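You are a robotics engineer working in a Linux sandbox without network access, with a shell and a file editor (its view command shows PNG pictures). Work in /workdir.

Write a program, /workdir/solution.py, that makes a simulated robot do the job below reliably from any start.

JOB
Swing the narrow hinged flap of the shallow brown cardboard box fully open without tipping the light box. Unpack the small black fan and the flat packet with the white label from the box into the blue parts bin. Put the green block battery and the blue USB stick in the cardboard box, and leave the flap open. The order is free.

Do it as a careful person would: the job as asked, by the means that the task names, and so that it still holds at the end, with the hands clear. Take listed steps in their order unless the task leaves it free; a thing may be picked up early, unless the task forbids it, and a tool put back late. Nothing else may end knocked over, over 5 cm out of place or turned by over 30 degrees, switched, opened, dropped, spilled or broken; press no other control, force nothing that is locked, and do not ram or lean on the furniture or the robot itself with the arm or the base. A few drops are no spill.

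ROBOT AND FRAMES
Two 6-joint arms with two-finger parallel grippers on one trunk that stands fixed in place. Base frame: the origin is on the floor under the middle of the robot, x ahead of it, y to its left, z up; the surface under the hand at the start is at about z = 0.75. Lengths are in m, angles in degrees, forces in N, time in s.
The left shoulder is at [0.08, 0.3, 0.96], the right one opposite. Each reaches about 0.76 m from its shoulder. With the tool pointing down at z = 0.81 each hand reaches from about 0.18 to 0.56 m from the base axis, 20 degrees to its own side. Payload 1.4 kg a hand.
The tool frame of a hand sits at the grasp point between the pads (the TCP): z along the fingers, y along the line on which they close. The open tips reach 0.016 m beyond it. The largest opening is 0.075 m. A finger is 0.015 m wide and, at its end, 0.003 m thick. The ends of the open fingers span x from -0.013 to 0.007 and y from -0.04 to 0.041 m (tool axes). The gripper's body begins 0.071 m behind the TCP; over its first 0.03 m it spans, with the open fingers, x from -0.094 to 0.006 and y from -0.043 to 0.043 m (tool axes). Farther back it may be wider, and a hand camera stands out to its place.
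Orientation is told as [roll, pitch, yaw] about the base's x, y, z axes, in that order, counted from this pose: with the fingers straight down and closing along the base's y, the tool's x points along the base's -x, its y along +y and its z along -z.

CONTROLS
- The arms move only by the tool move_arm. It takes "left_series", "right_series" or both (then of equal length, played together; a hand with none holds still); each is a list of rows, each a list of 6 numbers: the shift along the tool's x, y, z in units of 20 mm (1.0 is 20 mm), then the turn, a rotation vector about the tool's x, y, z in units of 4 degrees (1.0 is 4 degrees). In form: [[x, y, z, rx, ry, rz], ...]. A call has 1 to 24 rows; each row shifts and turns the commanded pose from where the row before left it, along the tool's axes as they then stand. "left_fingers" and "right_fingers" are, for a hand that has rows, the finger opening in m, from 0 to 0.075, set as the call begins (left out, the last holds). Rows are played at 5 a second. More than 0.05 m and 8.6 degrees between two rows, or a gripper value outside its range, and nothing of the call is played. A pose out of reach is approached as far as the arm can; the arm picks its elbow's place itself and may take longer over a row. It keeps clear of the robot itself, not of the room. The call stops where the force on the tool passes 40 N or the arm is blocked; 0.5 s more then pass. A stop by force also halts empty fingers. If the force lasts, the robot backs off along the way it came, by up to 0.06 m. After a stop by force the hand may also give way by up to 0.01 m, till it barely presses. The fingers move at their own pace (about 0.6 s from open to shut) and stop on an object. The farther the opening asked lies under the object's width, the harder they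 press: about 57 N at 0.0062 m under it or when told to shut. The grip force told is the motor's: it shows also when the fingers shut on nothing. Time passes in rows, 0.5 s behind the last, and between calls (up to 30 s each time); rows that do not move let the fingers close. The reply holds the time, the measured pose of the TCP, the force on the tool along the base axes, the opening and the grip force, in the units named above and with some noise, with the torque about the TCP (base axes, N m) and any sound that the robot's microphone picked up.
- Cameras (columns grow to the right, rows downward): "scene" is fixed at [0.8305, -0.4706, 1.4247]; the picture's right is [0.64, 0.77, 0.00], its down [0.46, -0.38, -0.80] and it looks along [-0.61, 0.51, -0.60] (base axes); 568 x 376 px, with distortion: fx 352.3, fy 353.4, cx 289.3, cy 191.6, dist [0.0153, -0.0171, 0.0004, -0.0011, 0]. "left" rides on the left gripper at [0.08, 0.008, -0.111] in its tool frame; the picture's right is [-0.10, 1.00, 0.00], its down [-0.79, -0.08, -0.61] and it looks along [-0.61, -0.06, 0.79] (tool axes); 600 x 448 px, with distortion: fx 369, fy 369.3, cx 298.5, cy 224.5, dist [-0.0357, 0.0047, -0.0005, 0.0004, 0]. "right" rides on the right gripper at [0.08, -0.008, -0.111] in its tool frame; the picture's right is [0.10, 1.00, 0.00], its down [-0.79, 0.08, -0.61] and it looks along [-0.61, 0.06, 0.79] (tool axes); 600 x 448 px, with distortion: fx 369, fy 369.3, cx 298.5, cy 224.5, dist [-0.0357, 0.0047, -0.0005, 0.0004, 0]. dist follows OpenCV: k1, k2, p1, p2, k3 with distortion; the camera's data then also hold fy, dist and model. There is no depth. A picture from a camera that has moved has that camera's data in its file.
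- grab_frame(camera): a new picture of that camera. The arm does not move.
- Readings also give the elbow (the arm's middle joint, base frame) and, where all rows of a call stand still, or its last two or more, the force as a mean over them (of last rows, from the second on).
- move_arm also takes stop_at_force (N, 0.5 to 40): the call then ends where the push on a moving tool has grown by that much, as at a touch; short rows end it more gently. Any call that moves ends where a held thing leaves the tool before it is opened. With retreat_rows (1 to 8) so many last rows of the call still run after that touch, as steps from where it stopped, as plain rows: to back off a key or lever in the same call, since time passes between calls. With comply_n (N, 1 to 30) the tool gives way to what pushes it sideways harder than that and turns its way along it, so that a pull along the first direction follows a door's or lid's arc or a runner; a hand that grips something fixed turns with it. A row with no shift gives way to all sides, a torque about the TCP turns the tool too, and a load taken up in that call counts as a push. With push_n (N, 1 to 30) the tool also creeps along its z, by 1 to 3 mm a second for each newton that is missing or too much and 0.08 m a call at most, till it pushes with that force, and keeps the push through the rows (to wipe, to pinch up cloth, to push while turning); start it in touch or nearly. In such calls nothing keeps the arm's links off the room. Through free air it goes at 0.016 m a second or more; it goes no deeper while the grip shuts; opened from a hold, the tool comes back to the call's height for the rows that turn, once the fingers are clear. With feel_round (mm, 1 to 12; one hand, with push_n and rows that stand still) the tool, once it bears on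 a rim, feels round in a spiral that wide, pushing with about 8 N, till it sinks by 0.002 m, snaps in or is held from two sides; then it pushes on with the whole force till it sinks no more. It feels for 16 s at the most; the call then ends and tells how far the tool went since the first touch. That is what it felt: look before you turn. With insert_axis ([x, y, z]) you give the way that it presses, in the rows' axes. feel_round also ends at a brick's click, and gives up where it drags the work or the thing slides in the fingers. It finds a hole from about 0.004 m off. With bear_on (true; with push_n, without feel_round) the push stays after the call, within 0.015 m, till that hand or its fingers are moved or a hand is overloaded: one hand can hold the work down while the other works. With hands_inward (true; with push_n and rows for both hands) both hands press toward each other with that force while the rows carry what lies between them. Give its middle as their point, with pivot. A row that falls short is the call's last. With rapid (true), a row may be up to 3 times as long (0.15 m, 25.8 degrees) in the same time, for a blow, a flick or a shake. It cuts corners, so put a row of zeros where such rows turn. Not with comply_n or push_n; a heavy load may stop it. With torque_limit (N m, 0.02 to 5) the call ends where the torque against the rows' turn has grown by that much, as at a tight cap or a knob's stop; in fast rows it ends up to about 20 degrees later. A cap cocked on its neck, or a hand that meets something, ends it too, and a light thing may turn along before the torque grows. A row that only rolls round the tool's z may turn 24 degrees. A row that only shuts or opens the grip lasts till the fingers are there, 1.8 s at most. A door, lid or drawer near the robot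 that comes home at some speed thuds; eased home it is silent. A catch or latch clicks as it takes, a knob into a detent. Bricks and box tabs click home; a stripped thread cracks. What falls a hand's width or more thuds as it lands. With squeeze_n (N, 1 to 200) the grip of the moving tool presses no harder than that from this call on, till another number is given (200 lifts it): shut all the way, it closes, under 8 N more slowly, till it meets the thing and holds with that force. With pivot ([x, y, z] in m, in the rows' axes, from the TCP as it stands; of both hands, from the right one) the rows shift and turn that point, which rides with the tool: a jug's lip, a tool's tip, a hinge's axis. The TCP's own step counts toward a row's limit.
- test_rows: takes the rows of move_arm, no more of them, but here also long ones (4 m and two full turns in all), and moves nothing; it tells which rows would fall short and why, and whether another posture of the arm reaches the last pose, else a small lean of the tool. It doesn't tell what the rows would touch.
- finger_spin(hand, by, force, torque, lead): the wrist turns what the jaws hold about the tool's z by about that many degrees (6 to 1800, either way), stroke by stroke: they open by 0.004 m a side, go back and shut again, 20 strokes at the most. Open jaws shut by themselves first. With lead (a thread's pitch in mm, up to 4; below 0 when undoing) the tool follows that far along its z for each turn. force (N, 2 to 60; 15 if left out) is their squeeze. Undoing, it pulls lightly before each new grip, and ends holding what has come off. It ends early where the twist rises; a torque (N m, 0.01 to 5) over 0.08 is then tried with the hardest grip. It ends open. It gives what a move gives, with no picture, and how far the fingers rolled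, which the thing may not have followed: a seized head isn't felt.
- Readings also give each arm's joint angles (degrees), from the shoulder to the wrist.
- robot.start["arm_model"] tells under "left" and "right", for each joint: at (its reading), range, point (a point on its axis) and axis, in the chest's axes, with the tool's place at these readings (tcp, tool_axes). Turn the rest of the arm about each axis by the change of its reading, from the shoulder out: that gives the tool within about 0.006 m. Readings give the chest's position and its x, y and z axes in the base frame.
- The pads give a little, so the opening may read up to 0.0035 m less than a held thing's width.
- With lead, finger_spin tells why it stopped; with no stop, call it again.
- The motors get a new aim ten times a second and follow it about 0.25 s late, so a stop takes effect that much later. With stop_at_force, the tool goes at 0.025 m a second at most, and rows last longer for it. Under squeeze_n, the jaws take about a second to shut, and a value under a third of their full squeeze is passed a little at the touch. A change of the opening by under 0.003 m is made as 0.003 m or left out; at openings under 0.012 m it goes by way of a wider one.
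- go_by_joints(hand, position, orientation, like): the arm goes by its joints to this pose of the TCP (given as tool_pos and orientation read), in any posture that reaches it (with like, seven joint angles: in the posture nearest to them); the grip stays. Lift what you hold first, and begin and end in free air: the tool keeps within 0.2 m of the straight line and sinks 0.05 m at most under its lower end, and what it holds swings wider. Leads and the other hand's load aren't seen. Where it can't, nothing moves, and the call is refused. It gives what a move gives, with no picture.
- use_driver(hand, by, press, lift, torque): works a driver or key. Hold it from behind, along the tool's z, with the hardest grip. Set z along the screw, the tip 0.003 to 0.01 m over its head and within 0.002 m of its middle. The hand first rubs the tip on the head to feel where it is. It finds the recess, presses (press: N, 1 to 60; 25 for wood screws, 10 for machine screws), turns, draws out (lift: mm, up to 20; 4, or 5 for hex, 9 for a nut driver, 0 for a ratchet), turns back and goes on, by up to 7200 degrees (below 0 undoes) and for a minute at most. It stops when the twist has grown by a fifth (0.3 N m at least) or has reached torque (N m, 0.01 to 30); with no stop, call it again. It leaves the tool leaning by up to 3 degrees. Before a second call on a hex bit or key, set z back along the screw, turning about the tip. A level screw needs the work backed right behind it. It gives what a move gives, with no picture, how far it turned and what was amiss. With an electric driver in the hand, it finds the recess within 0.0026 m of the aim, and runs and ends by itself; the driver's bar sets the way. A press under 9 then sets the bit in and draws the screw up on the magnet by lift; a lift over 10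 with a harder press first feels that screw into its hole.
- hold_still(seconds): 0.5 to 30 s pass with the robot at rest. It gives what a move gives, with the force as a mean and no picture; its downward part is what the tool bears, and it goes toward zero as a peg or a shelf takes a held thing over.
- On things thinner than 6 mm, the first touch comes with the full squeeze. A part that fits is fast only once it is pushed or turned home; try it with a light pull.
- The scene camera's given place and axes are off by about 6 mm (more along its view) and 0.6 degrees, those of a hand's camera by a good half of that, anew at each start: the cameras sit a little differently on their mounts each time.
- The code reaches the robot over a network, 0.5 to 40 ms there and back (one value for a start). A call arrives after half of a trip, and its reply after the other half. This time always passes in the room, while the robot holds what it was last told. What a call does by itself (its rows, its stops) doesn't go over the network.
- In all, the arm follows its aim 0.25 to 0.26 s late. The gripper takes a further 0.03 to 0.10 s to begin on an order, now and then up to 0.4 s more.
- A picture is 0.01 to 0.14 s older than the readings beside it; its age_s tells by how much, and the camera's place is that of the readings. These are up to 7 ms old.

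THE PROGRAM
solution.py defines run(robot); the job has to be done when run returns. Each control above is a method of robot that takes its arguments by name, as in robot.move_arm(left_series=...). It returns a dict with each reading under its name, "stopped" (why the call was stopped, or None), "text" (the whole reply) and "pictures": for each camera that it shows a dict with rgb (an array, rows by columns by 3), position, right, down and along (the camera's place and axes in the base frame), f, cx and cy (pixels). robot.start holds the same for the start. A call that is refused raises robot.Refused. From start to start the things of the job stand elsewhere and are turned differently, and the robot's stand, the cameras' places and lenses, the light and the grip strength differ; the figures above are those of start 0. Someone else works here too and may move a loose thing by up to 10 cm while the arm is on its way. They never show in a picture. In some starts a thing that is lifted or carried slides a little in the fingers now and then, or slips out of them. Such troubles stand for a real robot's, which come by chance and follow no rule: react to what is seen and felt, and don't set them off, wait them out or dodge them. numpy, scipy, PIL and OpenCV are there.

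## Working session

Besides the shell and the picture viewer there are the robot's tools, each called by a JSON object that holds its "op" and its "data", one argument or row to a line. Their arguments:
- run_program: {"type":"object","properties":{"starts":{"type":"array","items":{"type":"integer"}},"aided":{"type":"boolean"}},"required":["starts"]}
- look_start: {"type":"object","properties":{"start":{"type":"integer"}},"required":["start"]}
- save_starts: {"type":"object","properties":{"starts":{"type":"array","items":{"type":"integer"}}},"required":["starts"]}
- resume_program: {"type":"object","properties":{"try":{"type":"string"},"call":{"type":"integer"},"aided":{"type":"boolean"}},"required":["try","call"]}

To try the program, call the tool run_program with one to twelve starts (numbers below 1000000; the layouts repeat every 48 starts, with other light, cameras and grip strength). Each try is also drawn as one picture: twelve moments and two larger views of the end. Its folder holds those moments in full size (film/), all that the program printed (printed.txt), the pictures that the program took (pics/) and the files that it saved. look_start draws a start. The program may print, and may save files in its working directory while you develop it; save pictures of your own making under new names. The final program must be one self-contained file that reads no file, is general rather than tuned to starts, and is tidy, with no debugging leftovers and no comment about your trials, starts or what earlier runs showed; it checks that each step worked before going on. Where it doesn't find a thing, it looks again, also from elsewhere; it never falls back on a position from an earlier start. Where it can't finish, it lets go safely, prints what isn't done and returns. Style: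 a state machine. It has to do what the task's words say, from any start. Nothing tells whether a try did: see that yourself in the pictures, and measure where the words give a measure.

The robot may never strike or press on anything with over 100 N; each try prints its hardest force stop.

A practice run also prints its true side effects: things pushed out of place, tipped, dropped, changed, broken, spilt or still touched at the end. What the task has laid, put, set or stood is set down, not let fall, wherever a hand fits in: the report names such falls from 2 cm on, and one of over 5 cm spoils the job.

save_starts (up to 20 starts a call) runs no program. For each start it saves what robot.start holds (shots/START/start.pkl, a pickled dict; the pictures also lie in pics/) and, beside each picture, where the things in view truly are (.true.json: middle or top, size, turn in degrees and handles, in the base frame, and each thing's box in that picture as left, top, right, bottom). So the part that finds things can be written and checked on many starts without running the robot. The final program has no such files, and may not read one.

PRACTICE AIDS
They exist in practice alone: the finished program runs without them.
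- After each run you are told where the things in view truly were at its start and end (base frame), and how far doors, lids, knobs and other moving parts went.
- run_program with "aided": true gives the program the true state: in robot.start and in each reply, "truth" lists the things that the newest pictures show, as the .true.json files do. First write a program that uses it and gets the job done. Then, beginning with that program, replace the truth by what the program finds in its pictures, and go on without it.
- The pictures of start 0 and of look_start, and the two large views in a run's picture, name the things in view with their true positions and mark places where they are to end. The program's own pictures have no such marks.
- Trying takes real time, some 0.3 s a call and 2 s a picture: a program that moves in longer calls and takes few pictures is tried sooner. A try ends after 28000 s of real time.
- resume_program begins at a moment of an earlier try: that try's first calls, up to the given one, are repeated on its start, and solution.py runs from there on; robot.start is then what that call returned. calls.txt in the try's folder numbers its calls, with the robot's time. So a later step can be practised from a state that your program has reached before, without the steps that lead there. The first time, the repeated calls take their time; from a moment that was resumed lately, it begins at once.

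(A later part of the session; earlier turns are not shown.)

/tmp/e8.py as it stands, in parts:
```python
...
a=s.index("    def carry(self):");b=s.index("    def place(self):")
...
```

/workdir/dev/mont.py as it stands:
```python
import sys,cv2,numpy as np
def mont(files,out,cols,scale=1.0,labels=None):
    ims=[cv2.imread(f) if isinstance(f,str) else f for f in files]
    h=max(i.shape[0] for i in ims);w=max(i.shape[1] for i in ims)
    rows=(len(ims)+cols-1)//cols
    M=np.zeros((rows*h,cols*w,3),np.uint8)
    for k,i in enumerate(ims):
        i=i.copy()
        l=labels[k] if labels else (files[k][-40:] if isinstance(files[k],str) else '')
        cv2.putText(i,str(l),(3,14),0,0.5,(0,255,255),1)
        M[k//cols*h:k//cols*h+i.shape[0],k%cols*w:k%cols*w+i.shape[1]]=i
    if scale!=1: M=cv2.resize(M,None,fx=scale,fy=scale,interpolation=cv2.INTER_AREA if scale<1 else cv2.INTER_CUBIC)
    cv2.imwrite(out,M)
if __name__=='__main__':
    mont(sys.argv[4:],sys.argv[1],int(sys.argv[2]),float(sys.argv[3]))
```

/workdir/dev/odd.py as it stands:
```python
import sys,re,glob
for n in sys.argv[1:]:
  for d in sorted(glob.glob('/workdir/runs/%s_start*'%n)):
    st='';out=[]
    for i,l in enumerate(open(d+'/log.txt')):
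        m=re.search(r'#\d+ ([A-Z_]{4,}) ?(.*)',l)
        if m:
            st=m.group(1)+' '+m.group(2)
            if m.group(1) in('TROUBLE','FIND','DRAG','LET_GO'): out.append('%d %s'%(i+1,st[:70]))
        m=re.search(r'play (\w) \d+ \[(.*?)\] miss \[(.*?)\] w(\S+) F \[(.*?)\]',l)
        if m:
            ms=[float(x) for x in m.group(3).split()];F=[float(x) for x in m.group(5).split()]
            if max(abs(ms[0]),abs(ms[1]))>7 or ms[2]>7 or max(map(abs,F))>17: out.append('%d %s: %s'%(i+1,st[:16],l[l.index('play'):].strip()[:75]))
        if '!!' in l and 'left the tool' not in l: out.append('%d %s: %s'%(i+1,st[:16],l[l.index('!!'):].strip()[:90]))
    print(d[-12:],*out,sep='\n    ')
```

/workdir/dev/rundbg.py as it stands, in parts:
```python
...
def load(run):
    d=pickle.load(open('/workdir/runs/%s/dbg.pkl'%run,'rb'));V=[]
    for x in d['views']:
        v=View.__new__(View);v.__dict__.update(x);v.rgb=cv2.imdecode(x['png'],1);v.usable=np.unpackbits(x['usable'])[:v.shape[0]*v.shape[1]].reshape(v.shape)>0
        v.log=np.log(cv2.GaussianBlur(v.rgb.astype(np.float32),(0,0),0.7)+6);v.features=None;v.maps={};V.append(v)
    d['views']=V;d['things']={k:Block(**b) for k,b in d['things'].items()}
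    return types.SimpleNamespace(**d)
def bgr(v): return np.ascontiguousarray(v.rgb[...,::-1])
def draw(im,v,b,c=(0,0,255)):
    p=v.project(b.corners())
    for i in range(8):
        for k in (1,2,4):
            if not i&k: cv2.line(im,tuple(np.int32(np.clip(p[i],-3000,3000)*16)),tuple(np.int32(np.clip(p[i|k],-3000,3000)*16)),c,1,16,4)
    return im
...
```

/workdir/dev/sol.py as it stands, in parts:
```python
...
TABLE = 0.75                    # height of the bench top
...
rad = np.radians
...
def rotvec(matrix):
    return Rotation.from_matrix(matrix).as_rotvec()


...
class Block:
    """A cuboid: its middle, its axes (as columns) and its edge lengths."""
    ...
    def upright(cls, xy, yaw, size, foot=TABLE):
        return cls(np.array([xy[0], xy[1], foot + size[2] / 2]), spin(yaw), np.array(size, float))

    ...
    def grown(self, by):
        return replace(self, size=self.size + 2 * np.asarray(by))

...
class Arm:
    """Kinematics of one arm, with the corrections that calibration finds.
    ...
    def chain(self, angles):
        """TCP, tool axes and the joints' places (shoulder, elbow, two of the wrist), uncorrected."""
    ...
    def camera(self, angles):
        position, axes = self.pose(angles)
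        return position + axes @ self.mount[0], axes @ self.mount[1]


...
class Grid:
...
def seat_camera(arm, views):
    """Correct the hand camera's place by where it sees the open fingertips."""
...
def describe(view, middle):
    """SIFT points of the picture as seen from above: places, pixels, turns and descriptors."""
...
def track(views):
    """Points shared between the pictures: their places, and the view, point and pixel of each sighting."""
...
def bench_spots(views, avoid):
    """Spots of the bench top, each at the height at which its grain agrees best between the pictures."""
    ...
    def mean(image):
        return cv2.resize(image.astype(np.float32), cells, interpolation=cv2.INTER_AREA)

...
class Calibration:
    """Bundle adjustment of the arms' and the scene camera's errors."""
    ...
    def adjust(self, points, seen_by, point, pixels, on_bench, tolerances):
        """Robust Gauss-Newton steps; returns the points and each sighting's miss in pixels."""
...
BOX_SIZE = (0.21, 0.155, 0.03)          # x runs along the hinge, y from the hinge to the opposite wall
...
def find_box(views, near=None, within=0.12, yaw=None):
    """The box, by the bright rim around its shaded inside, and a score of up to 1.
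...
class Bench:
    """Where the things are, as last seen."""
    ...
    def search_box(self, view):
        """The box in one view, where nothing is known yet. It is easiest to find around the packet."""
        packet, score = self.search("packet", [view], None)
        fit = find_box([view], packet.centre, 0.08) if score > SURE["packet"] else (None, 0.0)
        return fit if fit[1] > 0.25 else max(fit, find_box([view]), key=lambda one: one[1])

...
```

{"op": "run_program", "data": {
  "starts": [51,58,95,54,69,50,73,78],
  "aided": true
}}

```text
start 51: the program ran to its end; ended at 543 s after 209 calls; force stops 0; side effects: none; picture: runs/024_start51/film.png
truly, at the start (base frame, m): mailer flap middle [0.21, -0.469, 0.784], turned to 190.0 degrees (shut 190.0, open 0.0); spare case fan middle [0.204, -0.441, 0.766], turned -133.0 degrees; blue parts bin middle [0.528, -0.005, 0.812], turned -22.0 degrees; screw packet middle [0.255, -0.403, 0.76], turned -45.0 degrees; block battery middle [0.296, -0.154, 0.774], turned 63.0 degrees; open mailer box top [0.24, -0.417, 0.754], turned -135.0 degrees; usb stick middle [0.384, -0.285, 0.754], turned 23.0 degrees; cable tie middle [0.283, -0.684, 0.752], turned -67.0 degrees; monitor power cord middle [0.283, -0.805, 0.764]; grey network lead middle [0.322, -0.686, 0.755]; grey network lead middle [0.3, -0.634, 0.757]; keyboard and mouse receiver middle [0.156, -0.666, 1.039], turned 154.0 degrees; grey network lead middle [0.306, -0.6, 0.756]; grey network lead middle [0.298, -0.576, 0.755]; computer power cord middle [0.407, -0.687, 0.772]; video lead middle [0.028, -0.782, 0.794]
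truly, at the end (base frame, m): mailer flap middle [0.197, -0.492, 0.771], turned to 2.2 degrees (shut 190.0, open 0.0); spare case fan middle [0.504, -0.063, 0.766], turned -110.0 degrees; blue parts bin middle [0.528, -0.005, 0.812], turned -22.0 degrees; screw packet middle [0.539, 0.026, 0.76], turned -110.0 degrees; block battery middle [0.225, -0.374, 0.778], turned 39.0 degrees; open mailer box top [0.266, -0.42, 0.754], turned -144.0 degrees; usb stick middle [0.277, -0.428, 0.758], turned 38.0 degrees; open mailer box middle [0.266, -0.42, 0.765], turned -142.0 degrees; usb lead middle [0.279, -0.545, 0.761]; grey network lead middle [0.298, -0.576, 0.755]; grey network lead middle [0.306, -0.6, 0.756]; usb plug middle [0.113, -0.547, 0.757], turned 139.0 degrees; far usb plug middle [0.44, -0.47, 0.754], turned 35.0 degrees; grey network lead middle [0.3, -0.634, 0.757]; open desktop computer middle [0.006, -0.569, 0.919], turned 154.0 degrees; memory module middle [0.439, -0.325, 0.752], turned -43.0 degrees
truly, parts that move: mailer flap turns from 190 (shut) to 0 (open) degrees: 190 at the start, 1.5 to 190 on the way, 2.2 at the end; dock erase button slides from 0 (shut) to 2 (open) mm: -0 at the start, -0 to -0 on the way, -0 at the end; dock test button slides from 0 (shut) to 2 (open) mm: -0 at the start, -0 to -0 on the way, -0 at the end; dock clone button slides from 0 (shut) to 2 (open) mm: -0 at the start, -0 to -0 on the way, -0 at the end
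done

start 58: the program ran to its end; ended at 464 s after 186 calls; force stops 0; side effects: none; picture: runs/024_start58/film.png
truly, at the start (base frame, m): mailer flap middle [0.21, -0.469, 0.784], turned to 190.0 degrees (shut 190.0, open 0.0); spare case fan middle [0.204, -0.441, 0.766], turned -133.0 degrees; blue parts bin middle [0.477, -0.069, 0.812], turned -27.0 degrees; screw packet middle [0.255, -0.403, 0.76], turned -45.0 degrees; block battery middle [0.334, -0.319, 0.774], turned 65.0 degrees; open mailer box top [0.24, -0.417, 0.754], turned -135.0 degrees; usb stick middle [0.313, -0.226, 0.754], turned -121.0 degrees; cable tie middle [0.283, -0.684, 0.752], turned -67.0 degrees; monitor power cord middle [0.283, -0.805, 0.764]; grey network lead middle [0.322, -0.686, 0.755]; grey network lead middle [0.3, -0.634, 0.757]; grey network lead middle [0.306, -0.6, 0.756]; grey network lead middle [0.298, -0.576, 0.755]; usb plug middle [0.15, -0.549, 0.754], turned 160.0 degrees; computer power cord middle [0.407, -0.687, 0.772]; video lead middle [0.028, -0.782, 0.794]
truly, at the end (base frame, m): mailer flap middle [0.193, -0.492, 0.771], turned to 2.0 degrees (shut 190.0, open 0.0); spare case fan middle [0.447, -0.126, 0.766], turned -118.0 degrees; blue parts bin middle [0.477, -0.069, 0.812], turned -27.0 degrees; screw packet middle [0.471, -0.016, 0.76], turned -116.0 degrees; block battery middle [0.281, -0.448, 0.778], turned -174.0 degrees; open mailer box top [0.266, -0.424, 0.754], turned -146.0 degrees; usb stick middle [0.23, -0.41, 0.758], turned -116.0 degrees; open mailer box middle [0.266, -0.424, 0.765], turned -144.0 degrees; usb lead middle [0.274, -0.546, 0.761]; grey network lead middle [0.298, -0.576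, 0.755]; grey network lead middle [0.306, -0.6, 0.756]; far usb plug middle [0.437, -0.474, 0.754], turned 34.0 degrees; usb plug middle [0.109, -0.546, 0.757], turned 138.0 degrees; grey network lead middle [0.3, -0.634, 0.757]; open desktop computer middle [0.006, -0.569, 0.919], turned 154.0 degrees; memory module middle [0.439, -0.325, 0.752], turned -43.0 degrees
truly, parts that move: mailer flap turns from 190 (shut) to 0 (open) degrees: 190 at the start, -0 to 190 on the way, 2 at the end; dock erase button slides from 0 (shut) to 2 (open) mm: -0 at the start, -0 to -0 on the way, -0 at the end; dock test button slides from 0 (shut) to 2 (open) mm: -0 at the start, -0 to -0 on the way, -0 at the end; dock clone button slides from 0 (shut) to 2 (open) mm: -0 at the start, -0 to -0 on the way, -0 at the end
done

start 95: the program ran to its end; ended at 498 s after 193 calls; force stops 0; side effects: none; picture: runs/024_start95/film.png
truly, at the start (base frame, m): mailer flap middle [0.21, -0.469, 0.784], turned to 190.0 degrees (shut 190.0, open 0.0); spare case fan middle [0.204, -0.441, 0.766], turned -133.0 degrees; blue parts bin middle [0.509, -0.024, 0.812], turned -43.0 degrees; screw packet middle [0.255, -0.403, 0.76], turned -45.0 degrees; block battery middle [0.317, -0.1, 0.774], turned -66.0 degrees; open mailer box top [0.24, -0.417, 0.754], turned -135.0 degrees; usb stick middle [0.445, -0.206, 0.754], turned -120.0 degrees; cable tie middle [0.283, -0.684, 0.752], turned -67.0 degrees; grey network lead middle [0.322, -0.686, 0.755]; monitor power cord middle [0.283, -0.805, 0.764]; grey network lead middle [0.3, -0.634, 0.757]; grey network lead middle [0.306, -0.6, 0.756]; grey network lead middle [0.298, -0.576, 0.755];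 computer power cord middle [0.407, -0.687, 0.772]; usb plug middle [0.15, -0.549, 0.754], turned 160.0 degrees; video lead middle [0.028, -0.782, 0.794]
truly, at the end (base frame, m): mailer flap middle [0.206, -0.495, 0.772], turned to 5.0 degrees (shut 190.0, open 0.0); spare case fan middle [0.465, -0.071, 0.766], turned -133.0 degrees; blue parts bin middle [0.509, -0.024, 0.812], turned -43.0 degrees; screw packet middle [0.513, 0.015, 0.76], turned -131.0 degrees; block battery middle [0.234, -0.375, 0.778], turned 99.0 degrees; open mailer box top [0.275, -0.423, 0.754], turned -144.0 degrees; usb stick middle [0.304, -0.451, 0.758], turned 68.0 degrees; open mailer box middle [0.275, -0.423, 0.765], turned -142.0 degrees; usb lead middle [0.287, -0.546, 0.762]; grey network lead middle [0.298, -0.576, 0.755]; grey network lead middle [0.306, -0.6, 0.756]; far usb plug middle [0.446, -0.471, 0.754], turned 36.0 degrees; usb plug middle [0.122, -0.548, 0.758], turned 142.0 degrees; grey network lead middle [0.3, -0.634, 0.757]; memory module middle [0.439, -0.325, 0.752], turned -43.0 degrees; open desktop computer middle [0.006, -0.569, 0.919], turned 154.0 degrees
truly, parts that move: mailer flap turns from 190 (shut) to 0 (open) degrees: 190 at the start, 4.9 to 190 on the way, 5 at the end; dock erase button slides from 0 (shut) to 2 (open) mm: -0 at the start, -0 to -0 on the way, -0 at the end; dock test button slides from 0 (shut) to 2 (open) mm: -0 at the start, -0 to -0 on the way, -0 at the end; dock clone button slides from 0 (shut) to 2 (open) mm: -0 at the start, -0 to -0 on the way, -0 at the end
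done

start 54: the program ran to its end; ended at 174 s after 65 calls; force stops 0; side effects: none; picture: runs/024_start54/film.png
truly, at the start (base frame, m): mailer flap middle [0.246, -0.504, 0.784], turned to 190.0 degrees (shut 190.0, open 0.0); spare case fan middle [0.24, -0.476, 0.766], turned -133.0 degrees; blue parts bin middle [0.498, -0.041, 0.812], turned -41.0 degrees; screw packet middle [0.29, -0.438, 0.76], turned -45.0 degrees; block battery middle [0.346, -0.301, 0.774], turned -34.0 degrees; open mailer box top [0.276, -0.453, 0.754], turned -135.0 degrees; usb stick middle [0.375, -0.237, 0.754], turned -51.0 degrees; open desktop computer middle [0.041, -0.605, 0.919], turned 154.0 degrees; usb plug middle [0.185, -0.585, 0.754], turned 160.0 degrees; open mailer box middle [0.276, -0.453, 0.765], turned -133.0 degrees; memory module middle [-0.01, -0.602, 1.001], turned 154.0 degrees; keyboard and mouse receiver middle [0.191, -0.702, 1.039], turned 154.0 degrees; usb lead middle [0.348, -0.543, 0.768]; grey network lead middle [0.333, -0.611, 0.755]; grey network lead middle [0.342, -0.635, 0.756]; grey network lead middle [0.336, -0.669, 0.757]
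truly, at the end (base frame, m): mailer flap middle [0.246, -0.504, 0.784], turned to 190.0 degrees (shut 190.0, open 0.0); spare case fan middle [0.24, -0.476, 0.766], turned -133.0 degrees; blue parts bin middle [0.498, -0.041, 0.812], turned -41.0 degrees; screw packet middle [0.29, -0.438, 0.76], turned -45.0 degrees; block battery middle [0.346, -0.301, 0.774], turned -34.0 degrees; open mailer box top [0.276, -0.453, 0.754], turned -135.0 degrees; usb stick middle [0.375, -0.237, 0.754], turned -51.0 degrees; hard drive middle [-0.062, -0.515, 1.009], turned 154.0 degrees
truly, parts that move: mailer flap turns from 190 (shut) to 0 (open) degrees: 190 at the start, 190 to 190 on the way, 190 at the end; dock erase button slides from 0 (shut) to 2 (open) mm: -0 at the start, -0 to -0 on the way, -0 at the end; dock test button slides from 0 (shut) to 2 (open) mm: -0 at the start, -0 to -0 on the way, -0 at the end
survey: the box is not where the scene picture showed it
survey: the right hand was stopped: right hand out of reach, approached as far as the arm can
survey: the right hand was stopped: right hand out of reach, approached as far as the arm can
survey: the right hand was stopped: right hand out of reach, approached as far as the arm can
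survey: the right hand was stopped: right hand out of reach, approached as far as the arm can
the right hand stays where it is: the right hand was stopped: right hand out of reach, approached as far as the arm can
not done: flap, fan, packet, stick

start 69: the program ran to its end; ended at 442 s after 170 calls; force stops 0; side effects: none; picture: runs/024_start69/film.png
truly, at the start (base frame, m): mailer flap middle [0.246, -0.504, 0.784], turned to 190.0 degrees (shut 190.0, open 0.0); spare case fan middle [0.24, -0.476, 0.766], turned -133.0 degrees; blue parts bin middle [0.509, -0.04, 0.812], turned 49.0 degrees; screw packet middle [0.29, -0.438, 0.76], turned -45.0 degrees; block battery middle [0.274, -0.187, 0.774], turned 65.0 degrees; open mailer box top [0.276, -0.453, 0.754], turned -135.0 degrees; usb stick middle [0.407, -0.285, 0.754], turned -64.0 degrees; usb plug middle [0.185, -0.585, 0.754], turned 160.0 degrees; open desktop computer middle [0.041, -0.605, 0.919], turned 154.0 degrees; open mailer box middle [0.276, -0.453, 0.765], turned -133.0 degrees; usb lead middle [0.348, -0.543, 0.768]; grey network lead middle [0.333, -0.611, 0.755]; grey network lead middle [0.342, -0.635, 0.756]; grey network lead middle [0.336, -0.669, 0.757]; hard drive middle [-0.062, -0.515, 1.009], turned 154.0 degrees; cable tie middle [0.318, -0.719, 0.752], turned -67.0 degrees
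truly, at the end (base frame, m): mailer flap middle [0.211, -0.551, 0.77], turned to 1.4 degrees (shut 190.0, open 0.0); spare case fan middle [0.551, -0.077, 0.766], turned -39.0 degrees; blue parts bin middle [0.509, -0.04, 0.812], turned 49.0 degrees; screw packet middle [0.455, 0.01, 0.76], turned 48.0 degrees; block battery middle [0.303, -0.498, 0.778], turned -34.0 degrees; open mailer box top [0.256, -0.462, 0.754], turned -127.0 degrees; usb stick middle [0.237, -0.456, 0.758], turned -155.0 degrees; open mailer box middle [0.256, -0.462, 0.765], turned -125.0 degrees; usb lead middle [0.309, -0.58, 0.762]; grey network lead middle [0.333, -0.611, 0.755]; usb plug middle [0.145, -0.579, 0.757], turned 127.0 degrees; open desktop computer middle [0.041, -0.605, 0.919], turned 154.0 degrees; grey network lead middle [0.342, -0.635, 0.756]; far usb plug middle [0.474, -0.502, 0.754], turned 31.0 degrees; memory module middle [0.474, -0.361, 0.752], turned -43.0 degrees; grey network lead middle [0.336, -0.669, 0.757]
truly, parts that move: mailer flap turns from 190 (shut) to 0 (open) degrees: 190 at the start, -0 to 190 on the way, 1.4 at the end; dock erase button slides from 0 (shut) to 2 (open) mm: -0 at the start, -0 to -0 on the way, -0 at the end; dock test button slides from 0 (shut) to 2 (open) mm: -0 at the start, -0 to -0 on the way, -0 at the end; dock clone button slides from 0 (shut) to 2 (open) mm: -0 at the start, -0 to -0 on the way, -0 at the end; top desk pedestal drawer slides from 0 (shut) to 455 (open) mm: 0 at the start, 0 to 0 on the way, 0 at the end
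done

start 50: the program ran to its end; ended at 573 s after 216 calls; force stops 0; side effects: none; picture: runs/024_start50/film.png
truly, at the start (base frame, m): mailer flap middle [0.63, -0.233, 0.784], turned to 190.0 degrees (shut 190.0, open 0.0); spare case fan middle [0.606, -0.217, 0.766], turned -88.0 degrees; blue parts bin middle [0.488, 0.271, 0.812], turned -86.0 degrees; screw packet middle [0.615, -0.155, 0.76], turned 0.0 degrees; block battery middle [0.465, 0.032, 0.774], turned 12.0 degrees; open mailer box top [0.615, -0.175, 0.754], turned -90.0 degrees; usb stick middle [0.578, 0.039, 0.754], turned -149.0 degrees; hard drive middle [0.42, -0.458, 1.009], turned -161.0 degrees; open desktop computer middle [0.557, -0.448, 0.919], turned -161.0 degrees; memory module middle [0.518, -0.482, 1.001], turned -161.0 degrees; open mailer box middle [0.615, -0.175, 0.765], turned -88.0 degrees; usb plug middle [0.644, -0.333, 0.754], turned -155.0 degrees; usb lead middle [0.73, -0.188, 0.768]; keyboard and mouse receiver middle [0.731, -0.411, 1.039], turned -161.0 degrees; grey network lead middle [0.768, -0.246, 0.755]; cross screwdriver middle [0.685, 0.245, 0.765], turned -86.0 degrees
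truly, at the end (base frame, m): mailer flap middle [0.636, -0.274, 0.771], turned to 1.9 degrees (shut 190.0, open 0.0); spare case fan middle [0.533, 0.245, 0.766], turned 95.0 degrees; blue parts bin middle [0.488, 0.271, 0.812], turned -85.0 degrees; screw packet middle [0.463, 0.242, 0.76], turned 95.0 degrees; block battery middle [0.558, -0.196, 0.778], turned 62.0 degrees; open mailer box top [0.619, -0.176, 0.754], turned -89.0 degrees; usb stick middle [0.649, -0.161, 0.758], turned -177.0 degrees; hard drive middle [0.42, -0.458, 1.009], turned -161.0 degrees; memory module middle [0.518, -0.482, 1.001], turned -161.0 degrees; open desktop computer middle [0.557, -0.448, 0.919], turned -161.0 degrees; open mailer box middle [0.619, -0.176, 0.765], turned -87.0 degrees; usb plug middle [0.615, -0.36, 0.757], turned -178.0 degrees; keyboard and mouse receiver middle [0.731, -0.411, 1.039], turned -161.0 degrees
truly, parts that move: mailer flap turns from 190 (shut) to 0 (open) degrees: 190 at the start, -0 to 190 on the way, 1.9 at the end; dock erase button slides from 0 (shut) to 2 (open) mm: -0 at the start, -0 to -0 on the way, -0 at the end; dock test button slides from 0 (shut) to 2 (open) mm: -0 at the start, -0 to -0 on the way, -0 at the end; dock clone button slides from 0 (shut) to 2 (open) mm: -0 at the start, -0 to -0 on the way, -0 at the end; disc tray slides from 0 (shut) to 90 (open) mm: 0 at the start, 0 to 0 on the way, 0 at the end
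done

start 73: the program ran to its end; ended at 564 s after 208 calls; force stops 0; side effects: none; picture: runs/024_start73/film.png
truly, at the start (base frame, m): mailer flap middle [0.63, -0.233, 0.784], turned to 190.0 degrees (shut 190.0, open 0.0); spare case fan middle [0.606, -0.217, 0.766], turned -88.0 degrees; blue parts bin middle [0.498, 0.262, 0.812], turned 25.0 degrees; screw packet middle [0.615, -0.155, 0.76], turned 0.0 degrees; block battery middle [0.432, -0.032, 0.774], turned -49.0 degrees; open mailer box top [0.615, -0.175, 0.754], turned -90.0 degrees; usb stick middle [0.502, -0.013, 0.754], turned -42.0 degrees; hard drive middle [0.42, -0.458, 1.009], turned -161.0 degrees; open desktop computer middle [0.557, -0.448, 0.919], turned -161.0 degrees; memory module middle [0.518, -0.482, 1.001], turned -161.0 degrees; usb plug middle [0.644, -0.333, 0.754], turned -155.0 degrees; open mailer box middle [0.615, -0.175, 0.765], turned -88.0 degrees; usb lead middle [0.73, -0.188, 0.768]; grey network lead middle [0.768, -0.246, 0.755]; cross screwdriver middle [0.685, 0.245, 0.765], turned -86.0 degrees; grey network lead middle [0.791, -0.258, 0.756]
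truly, at the end (base frame, m): mailer flap middle [0.638, -0.272, 0.771], turned to 2.1 degrees (shut 190.0, open 0.0); spare case fan middle [0.472, 0.318, 0.766], turned 115.0 degrees; blue parts bin middle [0.498, 0.262, 0.812], turned 25.0 degrees; screw packet middle [0.481, 0.219, 0.76], turned -154.0 degrees; block battery middle [0.583, -0.175, 0.778], turned 93.0 degrees; open mailer box top [0.619, -0.174, 0.754], turned -89.0 degrees; usb stick middle [0.646, -0.185, 0.758], turned 34.0 degrees; hard drive middle [0.42, -0.458, 1.009], turned -161.0 degrees; disc tray middle [0.404, -0.461, 0.844], slid to 0.0 (shut 0.0, open 0.09); memory module middle [0.518, -0.482, 1.001], turned -161.0 degrees; open desktop computer middle [0.557, -0.448, 0.919], turned -161.0 degrees; open mailer box middle [0.619, -0.174, 0.765], turned -87.0 degrees; usb plug middle [0.616, -0.358, 0.758], turned -179.0 degrees
truly, parts that move: mailer flap turns from 190 (shut) to 0 (open) degrees: 190 at the start, -0 to 190 on the way, 2.1 at the end; disc tray slides from 0 (shut) to 90 (open) mm: 0 at the start, 0 to 0 on the way, 0 at the end; disc eject button slides from 0 (shut) to 2 (open) mm: -0 at the start, -0 to -0 on the way, -0 at the end; dock test button slides from 0 (shut) to 2 (open) mm: -0 at the start, -0 to -0 on the way, -0 at the end; dock erase button slides from 0 (shut) to 2 (open) mm: -0 at the start, -0 to -0 on the way, -0 at the end; dock clone button slides from 0 (shut) to 2 (open) mm: -0 at the start, -0 to -0 on the way, -0 at the end
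done

start 78: the program ran to its end; ended at 614 s after 232 calls; force stops 0; side effects: none; picture: runs/024_start78/film.png
truly, at the start (base frame, m): mailer flap middle [0.63, -0.233, 0.784], turned to 190.0 degrees (shut 190.0, open 0.0); spare case fan middle [0.606, -0.217, 0.766], turned -88.0 degrees; blue parts bin middle [0.497, 0.282, 0.812], turned -140.0 degrees; screw packet middle [0.615, -0.155, 0.76], turned 0.0 degrees; block battery middle [0.532, 0.032, 0.774], turned -143.0 degrees; open mailer box top [0.615, -0.175, 0.754], turned -90.0 degrees; usb stick middle [0.547, 0.097, 0.754], turned 50.0 degrees; open desktop computer middle [0.557, -0.448, 0.919], turned -161.0 degrees; open mailer box middle [0.615, -0.175, 0.765], turned -88.0 degrees; usb plug middle [0.644, -0.333, 0.754], turned -155.0 degrees; ctrl key middle [0.469, -0.571, 0.767], slid to -0.0 (shut 0.0, open 0.003); cross screwdriver middle [0.685, 0.245, 0.765], turned -86.0 degrees; shift key middle [0.487, -0.583, 0.768], slid to -0.0 (shut 0.0, open 0.003); caps key middle [0.506, -0.58, 0.769], slid to -0.0 (shut 0.0, open 0.003); fn key middle [0.467, -0.595, 0.767], slid to -0.0 (shut 0.0, open 0.003); tab key middle [0.525, -0.579, 0.77], slid to -0.0 (shut 0.0, open 0.003)
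truly, at the end (base frame, m): mailer flap middle [0.638, -0.274, 0.771], turned to 2.3 degrees (shut 190.0, open 0.0); spare case fan middle [0.457, 0.331, 0.766], turned 41.0 degrees; blue parts bin middle [0.497, 0.282, 0.812], turned -140.0 degrees; screw packet middle [0.495, 0.284, 0.76], turned -50.0 degrees; block battery middle [0.56, -0.167, 0.778], turned 152.0 degrees; open mailer box top [0.62, -0.176, 0.754], turned -90.0 degrees; usb stick middle [0.634, -0.183, 0.758], turned -87.0 degrees; open desktop computer middle [0.557, -0.448, 0.919], turned -161.0 degrees; open mailer box middle [0.62, -0.176, 0.765], turned -88.0 degrees; ctrl key middle [0.469, -0.571, 0.767], slid to -0.0 (shut 0.0, open 0.003); shift key middle [0.487, -0.583, 0.768], slid to -0.0 (shut 0.0, open 0.003); fn key middle [0.467, -0.595, 0.767], slid to -0.0 (shut 0.0, open 0.003); caps key middle [0.506, -0.58, 0.769], slid to -0.0 (shut 0.0, open 0.003); tab key middle [0.525, -0.579, 0.77], slid to -0.0 (shut 0.0, open 0.003); keyboard and mouse receiver middle [0.731, -0.411, 1.039], turned -161.0 degrees
truly, parts that move: mailer flap turns from 190 (shut) to 0 (open) degrees: 190 at the start, -0 to 190 on the way, 2.3 at the end; ctrl key slides from 0 (shut) to 3 (open) mm: -0 at the start, -0 to -0 on the way, -0 at the end; shift key slides from 0 (shut) to 3 (open) mm: -0 at the start, -0 to -0 on the way, -0 at the end; caps key slides from 0 (shut) to 3 (open) mm: -0 at the start, -0 to -0 on the way, -0 at the end; fn key slides from 0 (shut) to 3 (open) mm: -0 at the start, -0 to -0 on the way, -0 at the end; tab key slides from 0 (shut) to 3 (open) mm: -0 at the start, -0 to -0 on the way, -0 at the end; dock erase button slides from 0 (shut) to 2 (open)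 mm: -0 at the start, -0 to -0 on the way, -0 at the end; dock test button slides from 0 (shut) to 2 (open) mm: -0 at the start, -0 to -0 on the way, -0 at the end
done
```

```bash
cd /workdir && cut -c1-170 runs/024_start54/log.txt | grep -v "    view" | head -100; python dev/odd.py 024 | head -50
```

```text
   0/0 #0 SURVEY survey
   2/2 #1     play l 9 [398 299 948] miss [0.1 -0.1 -1.5] w75.0 F [1 0 -2] 
   2/5 #2   see packet [0] 0.78 [297 -441 756] yaw 133 [55 45 12] err [7 -3 -4] 
   2/13 #2   see bin [0] 0.70 [497 -45 812] yaw 49 [235 148 125] err [-1 -4 0] 
  10/18 #3     play l 9 [276 424 960] miss [-0.6 -0.8 -0.1] w75.0 F [3 1 2] 
  12/20 #4     play r 10 [266 -441 960] miss [0.9 0.7 0.4] w75.0 F [-0 -2 -0] 
  12/22 #5   see bin [1] 0.69 [497 -45 812] yaw 49 [235 148 125] err [-1 -4 0] moved [0 0]
  12/24 #5   see battery [1] 0.74 [353 -303 772] yaw 147 [26 18 45] err [7 -2 -2] 
  12/26 #5   see stick [1] 0.47 [379 -236 754] yaw 131 [44 18 9] err [4 1 0] 
  12/26 #5 CALIBRATE survey
  19/30 #6     play r 15 [304 -443 927] miss [-1.2 -0.5 -0.1] w75.0 F [-1 -0 -0] 
  22/34 #8     play r 13 [415 -255 964] miss [-0.2 -0.2 -0.6] w75.0 F [-4 -3 -1] 
  26/38 #10     play r 16 [348 -401 929] miss [-1.6 -0.6 -1.4] w75.0 F [-2 1 0] 
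  30/42 #11     play r 16 [287 -485 921] miss [-0.5 0.1 -0.8] w75.0 F [-2 2 1] 
  33/45 #13     play r 12 [330 -333 954] miss [1.2 -1.7 0.6] w75.0 F [3 -4 0] 
  36/49 #15     play r 12 [440 -95 1082] miss [0.0 -1.8 -1.0] w75.0 F [-5 -2 -3] 
  39/52 #17     play r 11 [349 -217 903] miss [1.5 1.1 1.0] w75.0 F [4 2 0] 
  42/56 #19     play r 12 [250 -426 917] miss [1.4 -0.6 0.9] w75.0 F [2 -1 0] 
  51/68 #21     play r 22 [276 -433 969] miss [0.1 0.4 -3.2] w75.0 F [-2 1 -1] 
  56/73 #22     play r 22 [259 -435 924] miss [-0.8 1.5 -3.9] w75.0 F [3 -2 2] 
  61/77 #24     play r 22 [265 -443 960] miss [-0.1 -0.8 -0.2] w75.0 F [-1 1 -1] 
  65/81 #25     play l 18 [416 302 985] miss [-0.2 -0.2 -1.2] w75.0 F [-2 -0 -1] 
  69/84 #26     play l 18 [434 7 1023] miss [0.2 -0.4 0.3] w75.0 F [0 -0 1] 
  72/88 #28     play l 11 [272 -139 909] miss [-0.5 -0.9 0.4] w75.0 F [1 -5 0] 
  77/92 #30     play l 20 [321 -54 951] miss [-0.5 0.9 0.3] w75.0 F [-1 1 -1] 
  81/96 #31     play l 20 [413 -12 1044] miss [-0.3 0.1 0.7] w75.0 F [3 -2 2] 
  83/99 #33     play l 8 [305 -68 959] miss [-0.2 0.6 -0.5] w75.0 F [6 -4 2] 
  86/102 #35     play l 9 [420 8 1032] miss [0.4 -1.2 -2.6] w75.0 F [-5 2 -3] 
  89/105 #37     play l 11 [246 -170 943] miss [-0.0 0.9 2.8] w75.0 F [-4 9 -3] 
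  91/109 #39     play l 10 [268 -63 893] miss [-0.3 0.1 -0.5] w75.0 F [2 -2 -1] 
  96/113 #41     play l 19 [277 425 959] miss [0.5 0.0 -1.3] w75.0 F [2 -0 -0] 
  96/184 #42 TROUBLE the box is not where the scene picture showed it
  96/184 #42 RECOVER survey
 118/198 #44     play r 6 [282 -429 930] miss [-0.3 0.1 0.4] w75.0 F [-0 1 -2] 
 118/198 #44 SURVEY survey
 123/203 #47     play l 19 [295 -109 1068] miss [1.2 -0.1 -0.8] w75.0 F [-0 1 -1] 
 123/207 #48   see packet [18] 0.50 [329 -387 756] yaw 137 [55 45 12] err [39 51 -4] 
 123/235 #48   see packet [19] 0.65 [289 -409 760] yaw 135 [55 45 12] err [-1 29 0] 
 123/245 #48   see packet [20] 0.42 [580 -353 756] yaw 44 [55 45 12] err [290 85 -4] 
 123/252 #48   see bin [18] 0.55 [514 1 812] yaw 53 [235 148 125] err [16 42 0] moved [16 45]
 123/253 #48   stay bin [18] 0.44 [494 -35 812] yaw 49 [235 148 125] err [-4 6 0] moved [-4 9]
 155/272 #49     play l 20 [275 427 962] miss [-1.6 1.3 1.5] w75.0 F [3 2 2] 
 162/281 #50     play r 17 [191 -97 991] miss [-1.6 -0.4 2.3] w75.0 F [-0 -3 -0] 
 164/283 #51    !! None {'right hand out of reach, approached as far as the arm can': "row 7 (row 7: the arm would meet the robot's body; short by 0.009 m and 2.0 degrees
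 164/283 #51     play r 17 [49 -43 987] miss [186.0 102.6 26.9] w74.4 F [7 -4 -4] 
 164/283 #51 TROUBLE the right hand was stopped: right hand out of reach, approached as far as the arm can
 164/283 #51 RECOVER survey
 166/285 #52 SURVEY survey
 166/287 #55    !! None {'right hand out of reach, approached as far as the arm can': "row 1 (row 1: the arm would meet the robot's body; short by 0.011 m and 3.0 degrees
 166/287 #55     play r 12 [49 -43 987] miss [185.9 102.3 27.0] w74.4 F [7 -3 -2] 
 166/287 #55 TROUBLE the right hand was stopped: right hand out of reach, approached as far as the arm can
 166/287 #55 RECOVER survey
 168/289 #56 SURVEY survey
 169/291 #59    !! None {'right hand out of reach, approached as far as the arm can': "row 1 (row 1: the arm would meet the robot's body; short by 0.01 m and 3.0 degrees)
 169/291 #59     play r 12 [49 -43 987] miss [186.0 102.4 27.1] w74.4 F [7 -3 -2] 
 169/291 #59 TROUBLE the right hand was stopped: right hand out of reach, approached as far as the arm can
 169/291 #59 RECOVER survey
 170/293 #60 SURVEY survey
 171/295 #63    !! None {'right hand out of reach, approached as far as the arm can': "row 1 (row 1: the arm would meet the robot's body; short by 0.011 m and 2.0 degrees
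 171/295 #63     play r 12 [49 -43 987] miss [186.0 102.4 27.1] w74.4 F [7 -3 -2] 
 171/295 #63 TROUBLE the right hand was stopped: right hand out of reach, approached as far as the arm can
 171/295 #63 RECOVER survey
 173/297 #64 LEAVE survey
 174/297 #65    !! None {'right hand out of reach, approached as far as the arm can': "row 1 (row 1: the arm would meet the robot's body; short by 0.011 m and 3.0 degrees
 174/297 #65     play r 12 [49 -43 987] miss [186.0 102.4 27.1] w74.4 F [6 -3 -2] 
 174/298 #65 peak MB 464 cpu 66
/024_start50
    183 FIND fan fan
    282 FIND packet packet
    342 PLACE battery: play r 12 [542 -209 910] miss [2.0 -0.3 8.4] w28.9 F [-8 -0 -2]
/024_start51
/024_start54
    50 TROUBLE the box is not where the scene picture showed it
    65 SURVEY survey: !! None {'right hand out of reach, approached as far as the arm can': "row 7 (row 7: the a
    66 SURVEY survey: play r 17 [49 -43 987] miss [186.0 102.6 26.9] w74.4 F [7 -4 -4]
    67 TROUBLE the right hand was stopped: right hand out of reach, approache
    72 SURVEY survey: !! None {'right hand out of reach, approached as far as the arm can': "row 1 (row 1: the a
    73 SURVEY survey: play r 12 [49 -43 987] miss [185.9 102.3 27.0] w74.4 F [7 -3 -2]
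    74 TROUBLE the right hand was stopped: right hand out of reach, approache
    79 SURVEY survey: !! None {'right hand out of reach, approached as far as the arm can': "row 1 (row 1: the a
    80 SURVEY survey: play r 12 [49 -43 987] miss [186.0 102.4 27.1] w74.4 F [7 -3 -2]
    81 TROUBLE the right hand was stopped: right hand out of reach, approache
    86 SURVEY survey: !! None {'right hand out of reach, approached as far as the arm can': "row 1 (row 1: the a
    87 SURVEY survey: play r 12 [49 -43 987] miss [186.0 102.4 27.1] w74.4 F [7 -3 -2]
    88 TROUBLE the right hand was stopped: right hand out of reach, approache
    91 LEAVE survey: !! None {'right hand out of reach, approached as far as the arm can': "row 1 (row 1: the a
    92 LEAVE survey: play r 12 [49 -43 987] miss [186.0 102.4 27.1] w74.4 F [6 -3 -2]
/024_start58
    129 FIND battery battery
    233 FIND packet packet
/024_start69
    37 CALIBRATE survey: play l 19 [355 -27 956] miss [0.5 -1.3 7.3] w75.0 F [1 -1 0]
/024_start73
    28 CALIBRATE survey: play r 9 [550 -203 942] miss [14.3 0.9 -0.1] w75.1 F [-13 1 -5]
    30 CALIBRATE survey: play r 15 [299 -258 969] miss [-7.8 0.4 9.0] w75.1 F [3 -0 0]
    132 PLACE fan: play r 12 [429 90 891] miss [3.0 1.7 9.9] w71.1 F [-8 -9 -2]
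    133 PLACE fan: play r 2 [428 91 895] miss [2.0 3.1 13.3] w75.1 F [-4 -5 -0] {'right_finger
    291 FIND packet packet
/024_start78
    199 PICK packet: play r 12 [601 -175 893] miss [1.2 0.7 9.5] w54.5 F [-13 -0 -2]
    262 PLACE packet: play l 2 [490 279 778] miss [0.4 0.0 7.7] w56.2 F [-2 0 0] {'left_fingers':
/024_start95
    225 FIND packet packet
```

```bash
cd /workdir && export OMP_NUM_THREADS=1 && cat > /tmp/t1.py <<'E'
import sys;sys.path.insert(0,'/workdir/dev')
from rundbg import *
d=load('024_start54')
for k,(z,s,m) in d.hands.items(): print(k,np.degrees(z).round(1),(s*1000).round(1))
print(d.scene[0]-d.views[17].told[0], np.degrees(rotvec(d.scene[1]@d.views[17].told[1].T)))
print({k:(b.centre.round(3),np.degrees(b.yaw).round()) for k,b in d.things.items()})
print([(v.n,v.camera) for v in d.views])
for k in (0,18,19,20):
    v=d.views[k];B=Bench();print(k,[(b.centre.round(3),np.degrees(b.yaw).round(),round(s,2)) for b,s in [B.search_box(v)]])
true=Block.upright([0.276,-0.453],rad(-43),BOX_SIZE)
R=[v for v in d.views[:18] if v.camera=='right']
b,s=find_box(R,true.centre);print(b.centre,np.degrees(b.yaw),s)
mont([draw(draw(bgr(v),v,true),v,b,(255,0,0)) for v in [d.views[0]]+R],'/workdir/v/a.png',3,1,[0]+[v.n for v in R])
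E
python /tmp/t1.py
```

```text
left [-0.7  7.  -1.1  1.5  3.9  2.1] [  0.8 -20.   13.8]
right [ 1.9  8.5  1.3 -6.3 -1.  -1.2] [ -0.6  20.1 -11.7]
[ 0.00059228  0.00561212 -0.03155748] [2.56045107 0.70265529 0.28011287]
{'box': (array([ 0.354, -0.381,  0.765]), np.float64(134.0)), 'bin': (array([0.514, 0.001, 0.812]), np.float64(53.0)), 'battery': (array([ 0.353, -0.303,  0.772]), np.float64(147.0)), 'stick': (array([ 0.379, -0.236,  0.754]), np.float64(131.0))}
[(0, 'scene'), (1, 'scene'), (2, 'right'), (3, 'right'), (4, 'right'), (5, 'right'), (6, 'right'), (7, 'right'), (8, 'right'), (9, 'right'), (10, 'left'), (11, 'left'), (12, 'left'), (13, 'left'), (14, 'left'), (15, 'left'), (16, 'left'), (17, 'scene'), (18, 'scene'), (19, 'right'), (20, 'left'), (21, 'scene'), (22, 'right'), (23, 'scene'), (24, 'right'), (25, 'scene'), (26, 'right')]
0 [(array([ 0.283, -0.456,  0.765]), np.float64(-43.0), 0.6)]
18 [(array([ 0.354, -0.381,  0.765]), np.float64(134.0), 0.28)]
19 [(array([ 0.243, -0.411,  0.765]), np.float64(-46.0), 0.26)]
20 [(array([ 0.69 , -0.234,  0.765]), np.float64(45.0), 0.22)]
[ 0.303 -0.432  0.765] 128.85184192719845 0.12123112380504608
```

View /workdir/v/a.png

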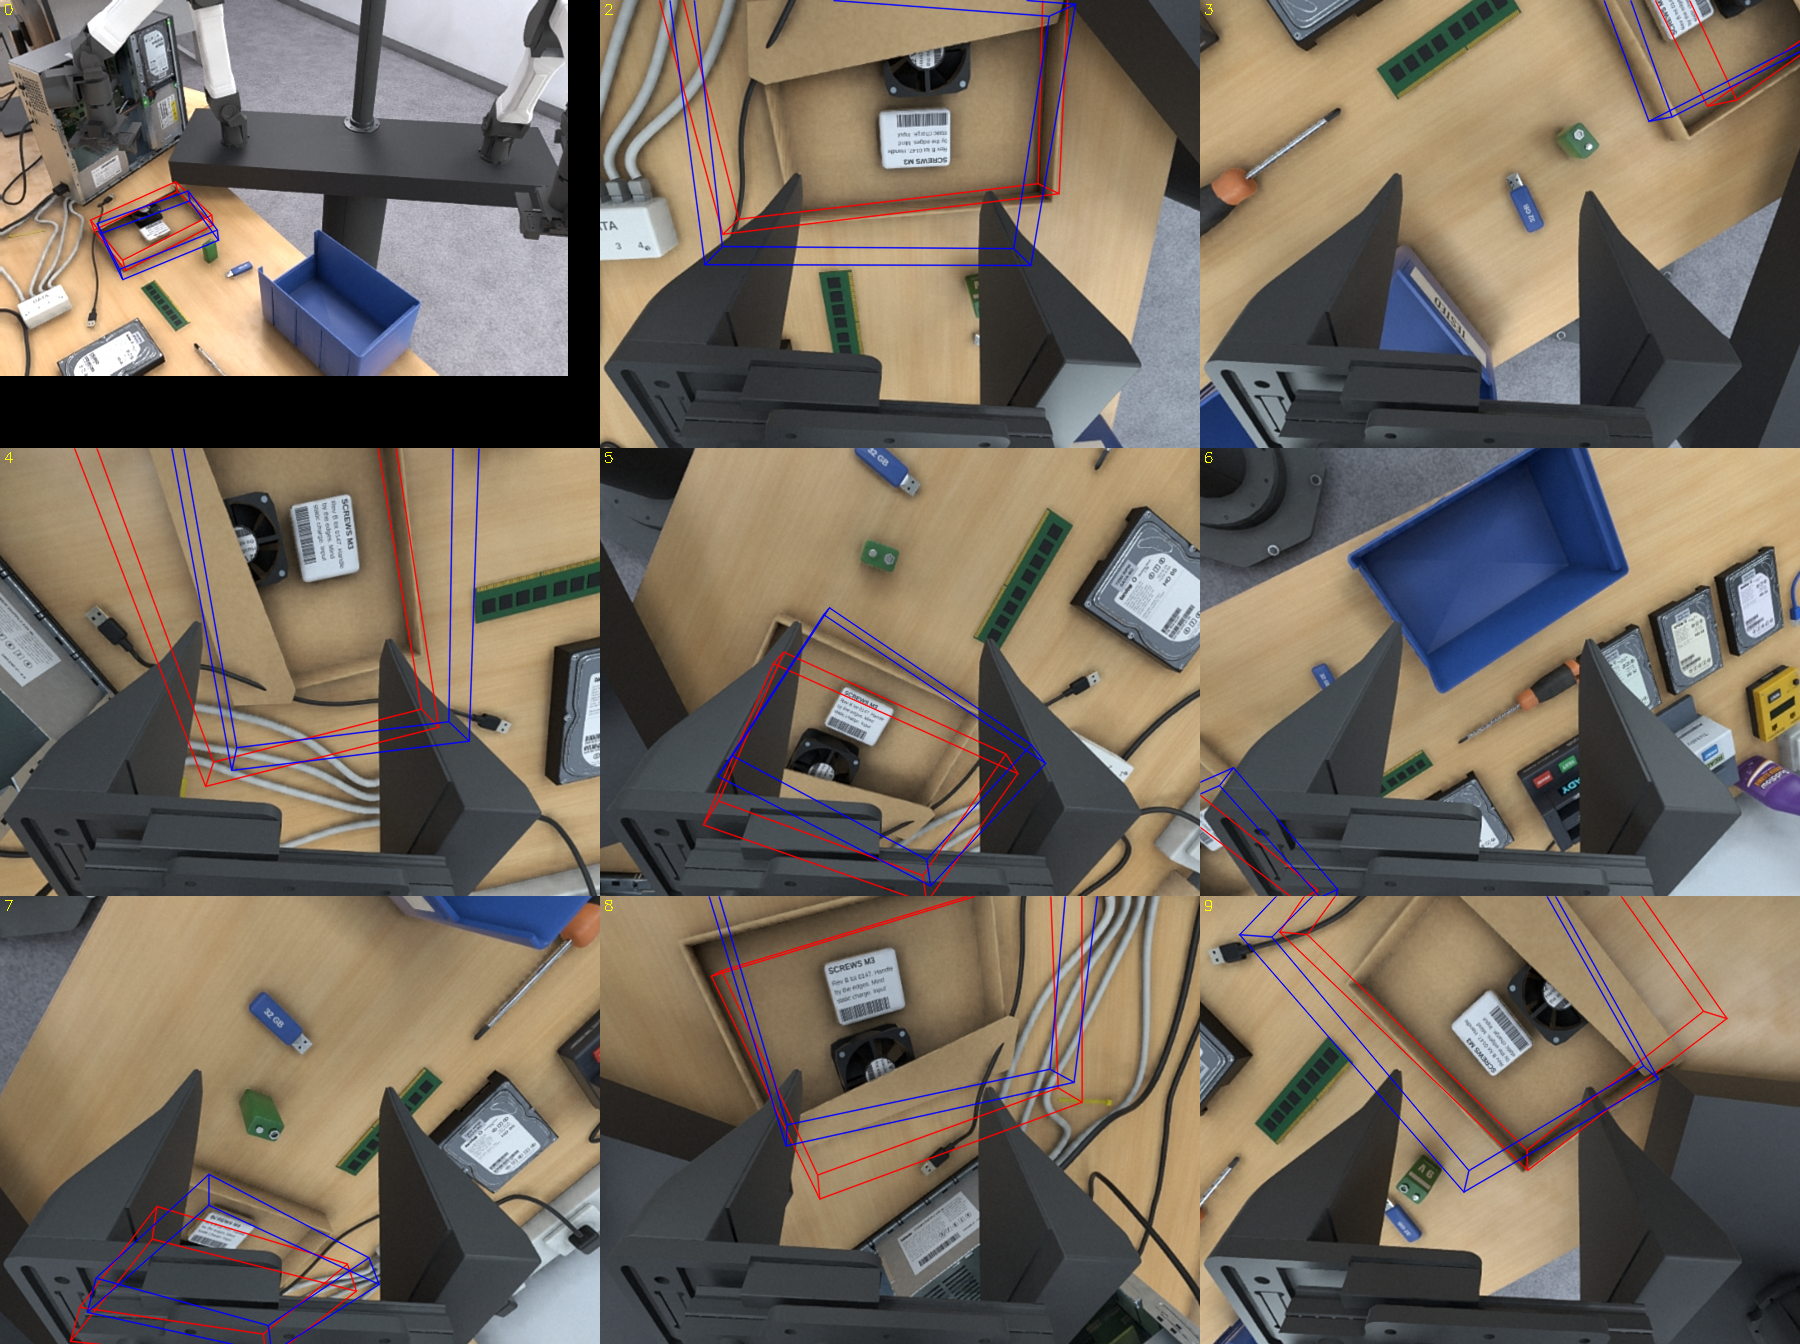

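```bash
cd /workdir && export OMP_NUM_THREADS=1 && cat > dev/recal.py <<'E'
import sys,types,time;sys.path.insert(0,'/workdir/dev')
from rundbg import *
def setup(run):
    d=load(run);st=dict(d.start);n=next(i for i,v in enumerate(d.views) if i>5 and v.camera=='scene')
    views=[v for v in d.views[:n] if v.camera!='scene'];scene=d.views[n]
    hands=[]
    for name in('right','left'):
        h=Arm(name,st['arm_model'][name],np.array(st['chest position']));v=next(v for v in views if v.camera==name)
        p,R,_=h.chain(v.angles);h.mount=h.told_mount=R.T@(v.told[0]-p),R.T@v.told[1];hands.append(h)
    for v in views+[scene]: v.position,v.axes=v.told
    for h in hands: h.seated=seat_camera(h,[v for v in views if v.camera==h.name])
    for v in views: v.position,v.axes=next(h for h in hands if h.name==v.camera).camera(v.angles)
    t=next(t for t in st['truth'] if t['name']=='open mailer box' and 'centre' in t) if 'truth' in st else None
    box=Block.upright(t['centre'],rad(t['yaw']+90),BOX_SIZE) if t else Bench().search_box(d.views[0])[0]
    return d,hands,scene,views,box
def show(hands): return ' | '.join('%s %s %s'%(h.name[0],np.degrees(h.zero).round(1),(h.shift*1000).round(1)) for h in hands)
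if __name__=='__main__':
    d,hands,scene,views,box=setup(sys.argv[1]);print([h.seated for h in hands],[((h.mount[0]-h.told_mount[0])*1000).round(1) for h in hands])
    C=Calibration(hands,[scene]+views)
    for v in C.views: v.features=describe(v,box.centre)
    points,seen_by,point,pixels=track(C.views);print(len(points),np.bincount(seen_by))
    for tol in np.r_[np.geomspace(20,0.8,10),0.8,0.8]:
        points,miss=C.adjust(points,seen_by,point,pixels,np.zeros(len(points),bool),[tol])
        print('%.1f'%tol,'med %.2f'%np.median(miss),'in %.2f'%(miss<1.5).mean(),'z',np.percentile(points[:,2]-TABLE,[0,10,50,90,100]).round(3),show(hands))
    spots=bench_spots(views,box.grown(0.035));print(len(spots),np.sort((spots[:,2]-TABLE)*1000).round())
E
python dev/recal.py 024_start54
```

```text
[True, True] [array([ 1.1,  1.8, -0.1]), array([-0.1,  3.7,  0.3])]
1055 [ 36 141  96 180 197 115 158 113 154 202 287 419 264 312  60 119]
20.0 med 10.91 in 0.39 z [-0.312 -0.268 -0.013  0.065  0.249] r [-0.4  5.   0.4 -4.4 -0.7 -2.8] [ 1.1  1.9 14.4] | l [-1.6  1.7  2.4 -2.8  2.8 -0.8] [ 5.4 -8.1 18.7]
14.0 med 7.06 in 0.18 z [-0.6   -0.466 -0.001  0.11   0.234] r [-0.2  3.6  1.4 -5.  -0.3 -2. ] [-4.4  7.  17.1] | l [-1.   1.7 -0.6  2.1  3.8  1.9] [  6.5 -20.4  15.7]
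9.8 med 1.92 in 0.47 z [-0.793 -0.556 -0.017  0.103  0.175] r [ 2.8  6.1  3.3 -7.9 -0.9  0.2] [-5.2 11.1 17.1] | l [-2.1  1.4  3.8 -0.3  4.9 -1.3] [  8.5 -23.5  11.8]
6.8 med 2.11 in 0.36 z [-1.177 -0.605 -0.035  0.102  0.155] r [ 3.   7.3  3.8 -9.  -1.   0.2] [-4.6 13.4  7.6] | l [-1.4  3.3  3.3 -0.9  4.4  0. ] [  4.4 -19.   12. ]
4.8 med 0.67 in 0.82 z [-1.364 -0.632 -0.049  0.082  0.16 ] r [ 3.2  8.   3.9 -9.5 -1.1  0.2] [-3.5 14.2  1.2] | l [-1.   4.4  2.9 -1.2  4.4  1. ] [  2.1 -17.2  11.8]
3.3 med 0.47 in 0.86 z [-1.527 -0.647 -0.056  0.07   0.164] r [ 3.1  8.3  3.7 -9.5 -1.1  0. ] [-2.4 15.  -3.7] | l [-0.7  5.1  2.6 -1.2  4.4  1.7] [  1.1 -16.6  12.3]
2.3 med 0.41 in 0.87 z [-1.64  -0.653 -0.059  0.07   0.163] r [ 3.1  8.4  3.3 -9.  -1.2 -0.1] [-1.5 16.  -7.1] | l [-0.6  5.5  2.3 -1.2  4.3  2.1] [  0.7 -16.7  13.1]
1.6 med 0.37 in 0.87 z [-1.718 -0.653 -0.059  0.07   0.16 ] r [ 2.8  8.3  2.7 -8.1 -1.2 -0.2] [ -0.8  17.4 -10.3] | l [-0.5  6.   1.7 -0.8  4.2  2.4] [  0.6 -17.5  14.2]
1.1 med 0.35 in 0.88 z [-1.765 -0.648 -0.057  0.067  0.158] r [ 2.5  8.3  1.8 -7.  -1.2 -0.3] [ -0.3  19.  -12.7] | l [-0.4  6.4  0.7 -0.   4.   2.6] [  0.6 -18.8  15.2]
0.8 med 0.35 in 0.87 z [-1.789 -0.647 -0.055  0.066  0.157] r [ 2.2  8.4  0.9 -5.8 -1.1 -0.5] [ -0.1  20.  -13.9] | l [-0.5  6.8 -0.4  0.8  3.8  2.7] [  0.9 -19.5  15.2]
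0.8 med 0.34 in 0.87 z [-1.805 -0.647 -0.053  0.066  0.157] r [ 2.2  8.3  0.5 -5.3 -1.1 -0.7] [ -0.5  20.  -13.7] | l [-0.5  6.8 -0.8  1.2  3.7  2.5] [  1.1 -19.7  15. ]
0.8 med 0.32 in 0.87 z [-1.816 -0.647 -0.051  0.066  0.157] r [ 2.1  8.2  0.3 -4.9 -1.1 -0.8] [ -0.8  19.7 -13.7] | l [-0.5  6.8 -1.   1.4  3.7  2.5] [  1.2 -19.7  14.9]
6 [-18. -16. -14. -12.  11.  20.]
```

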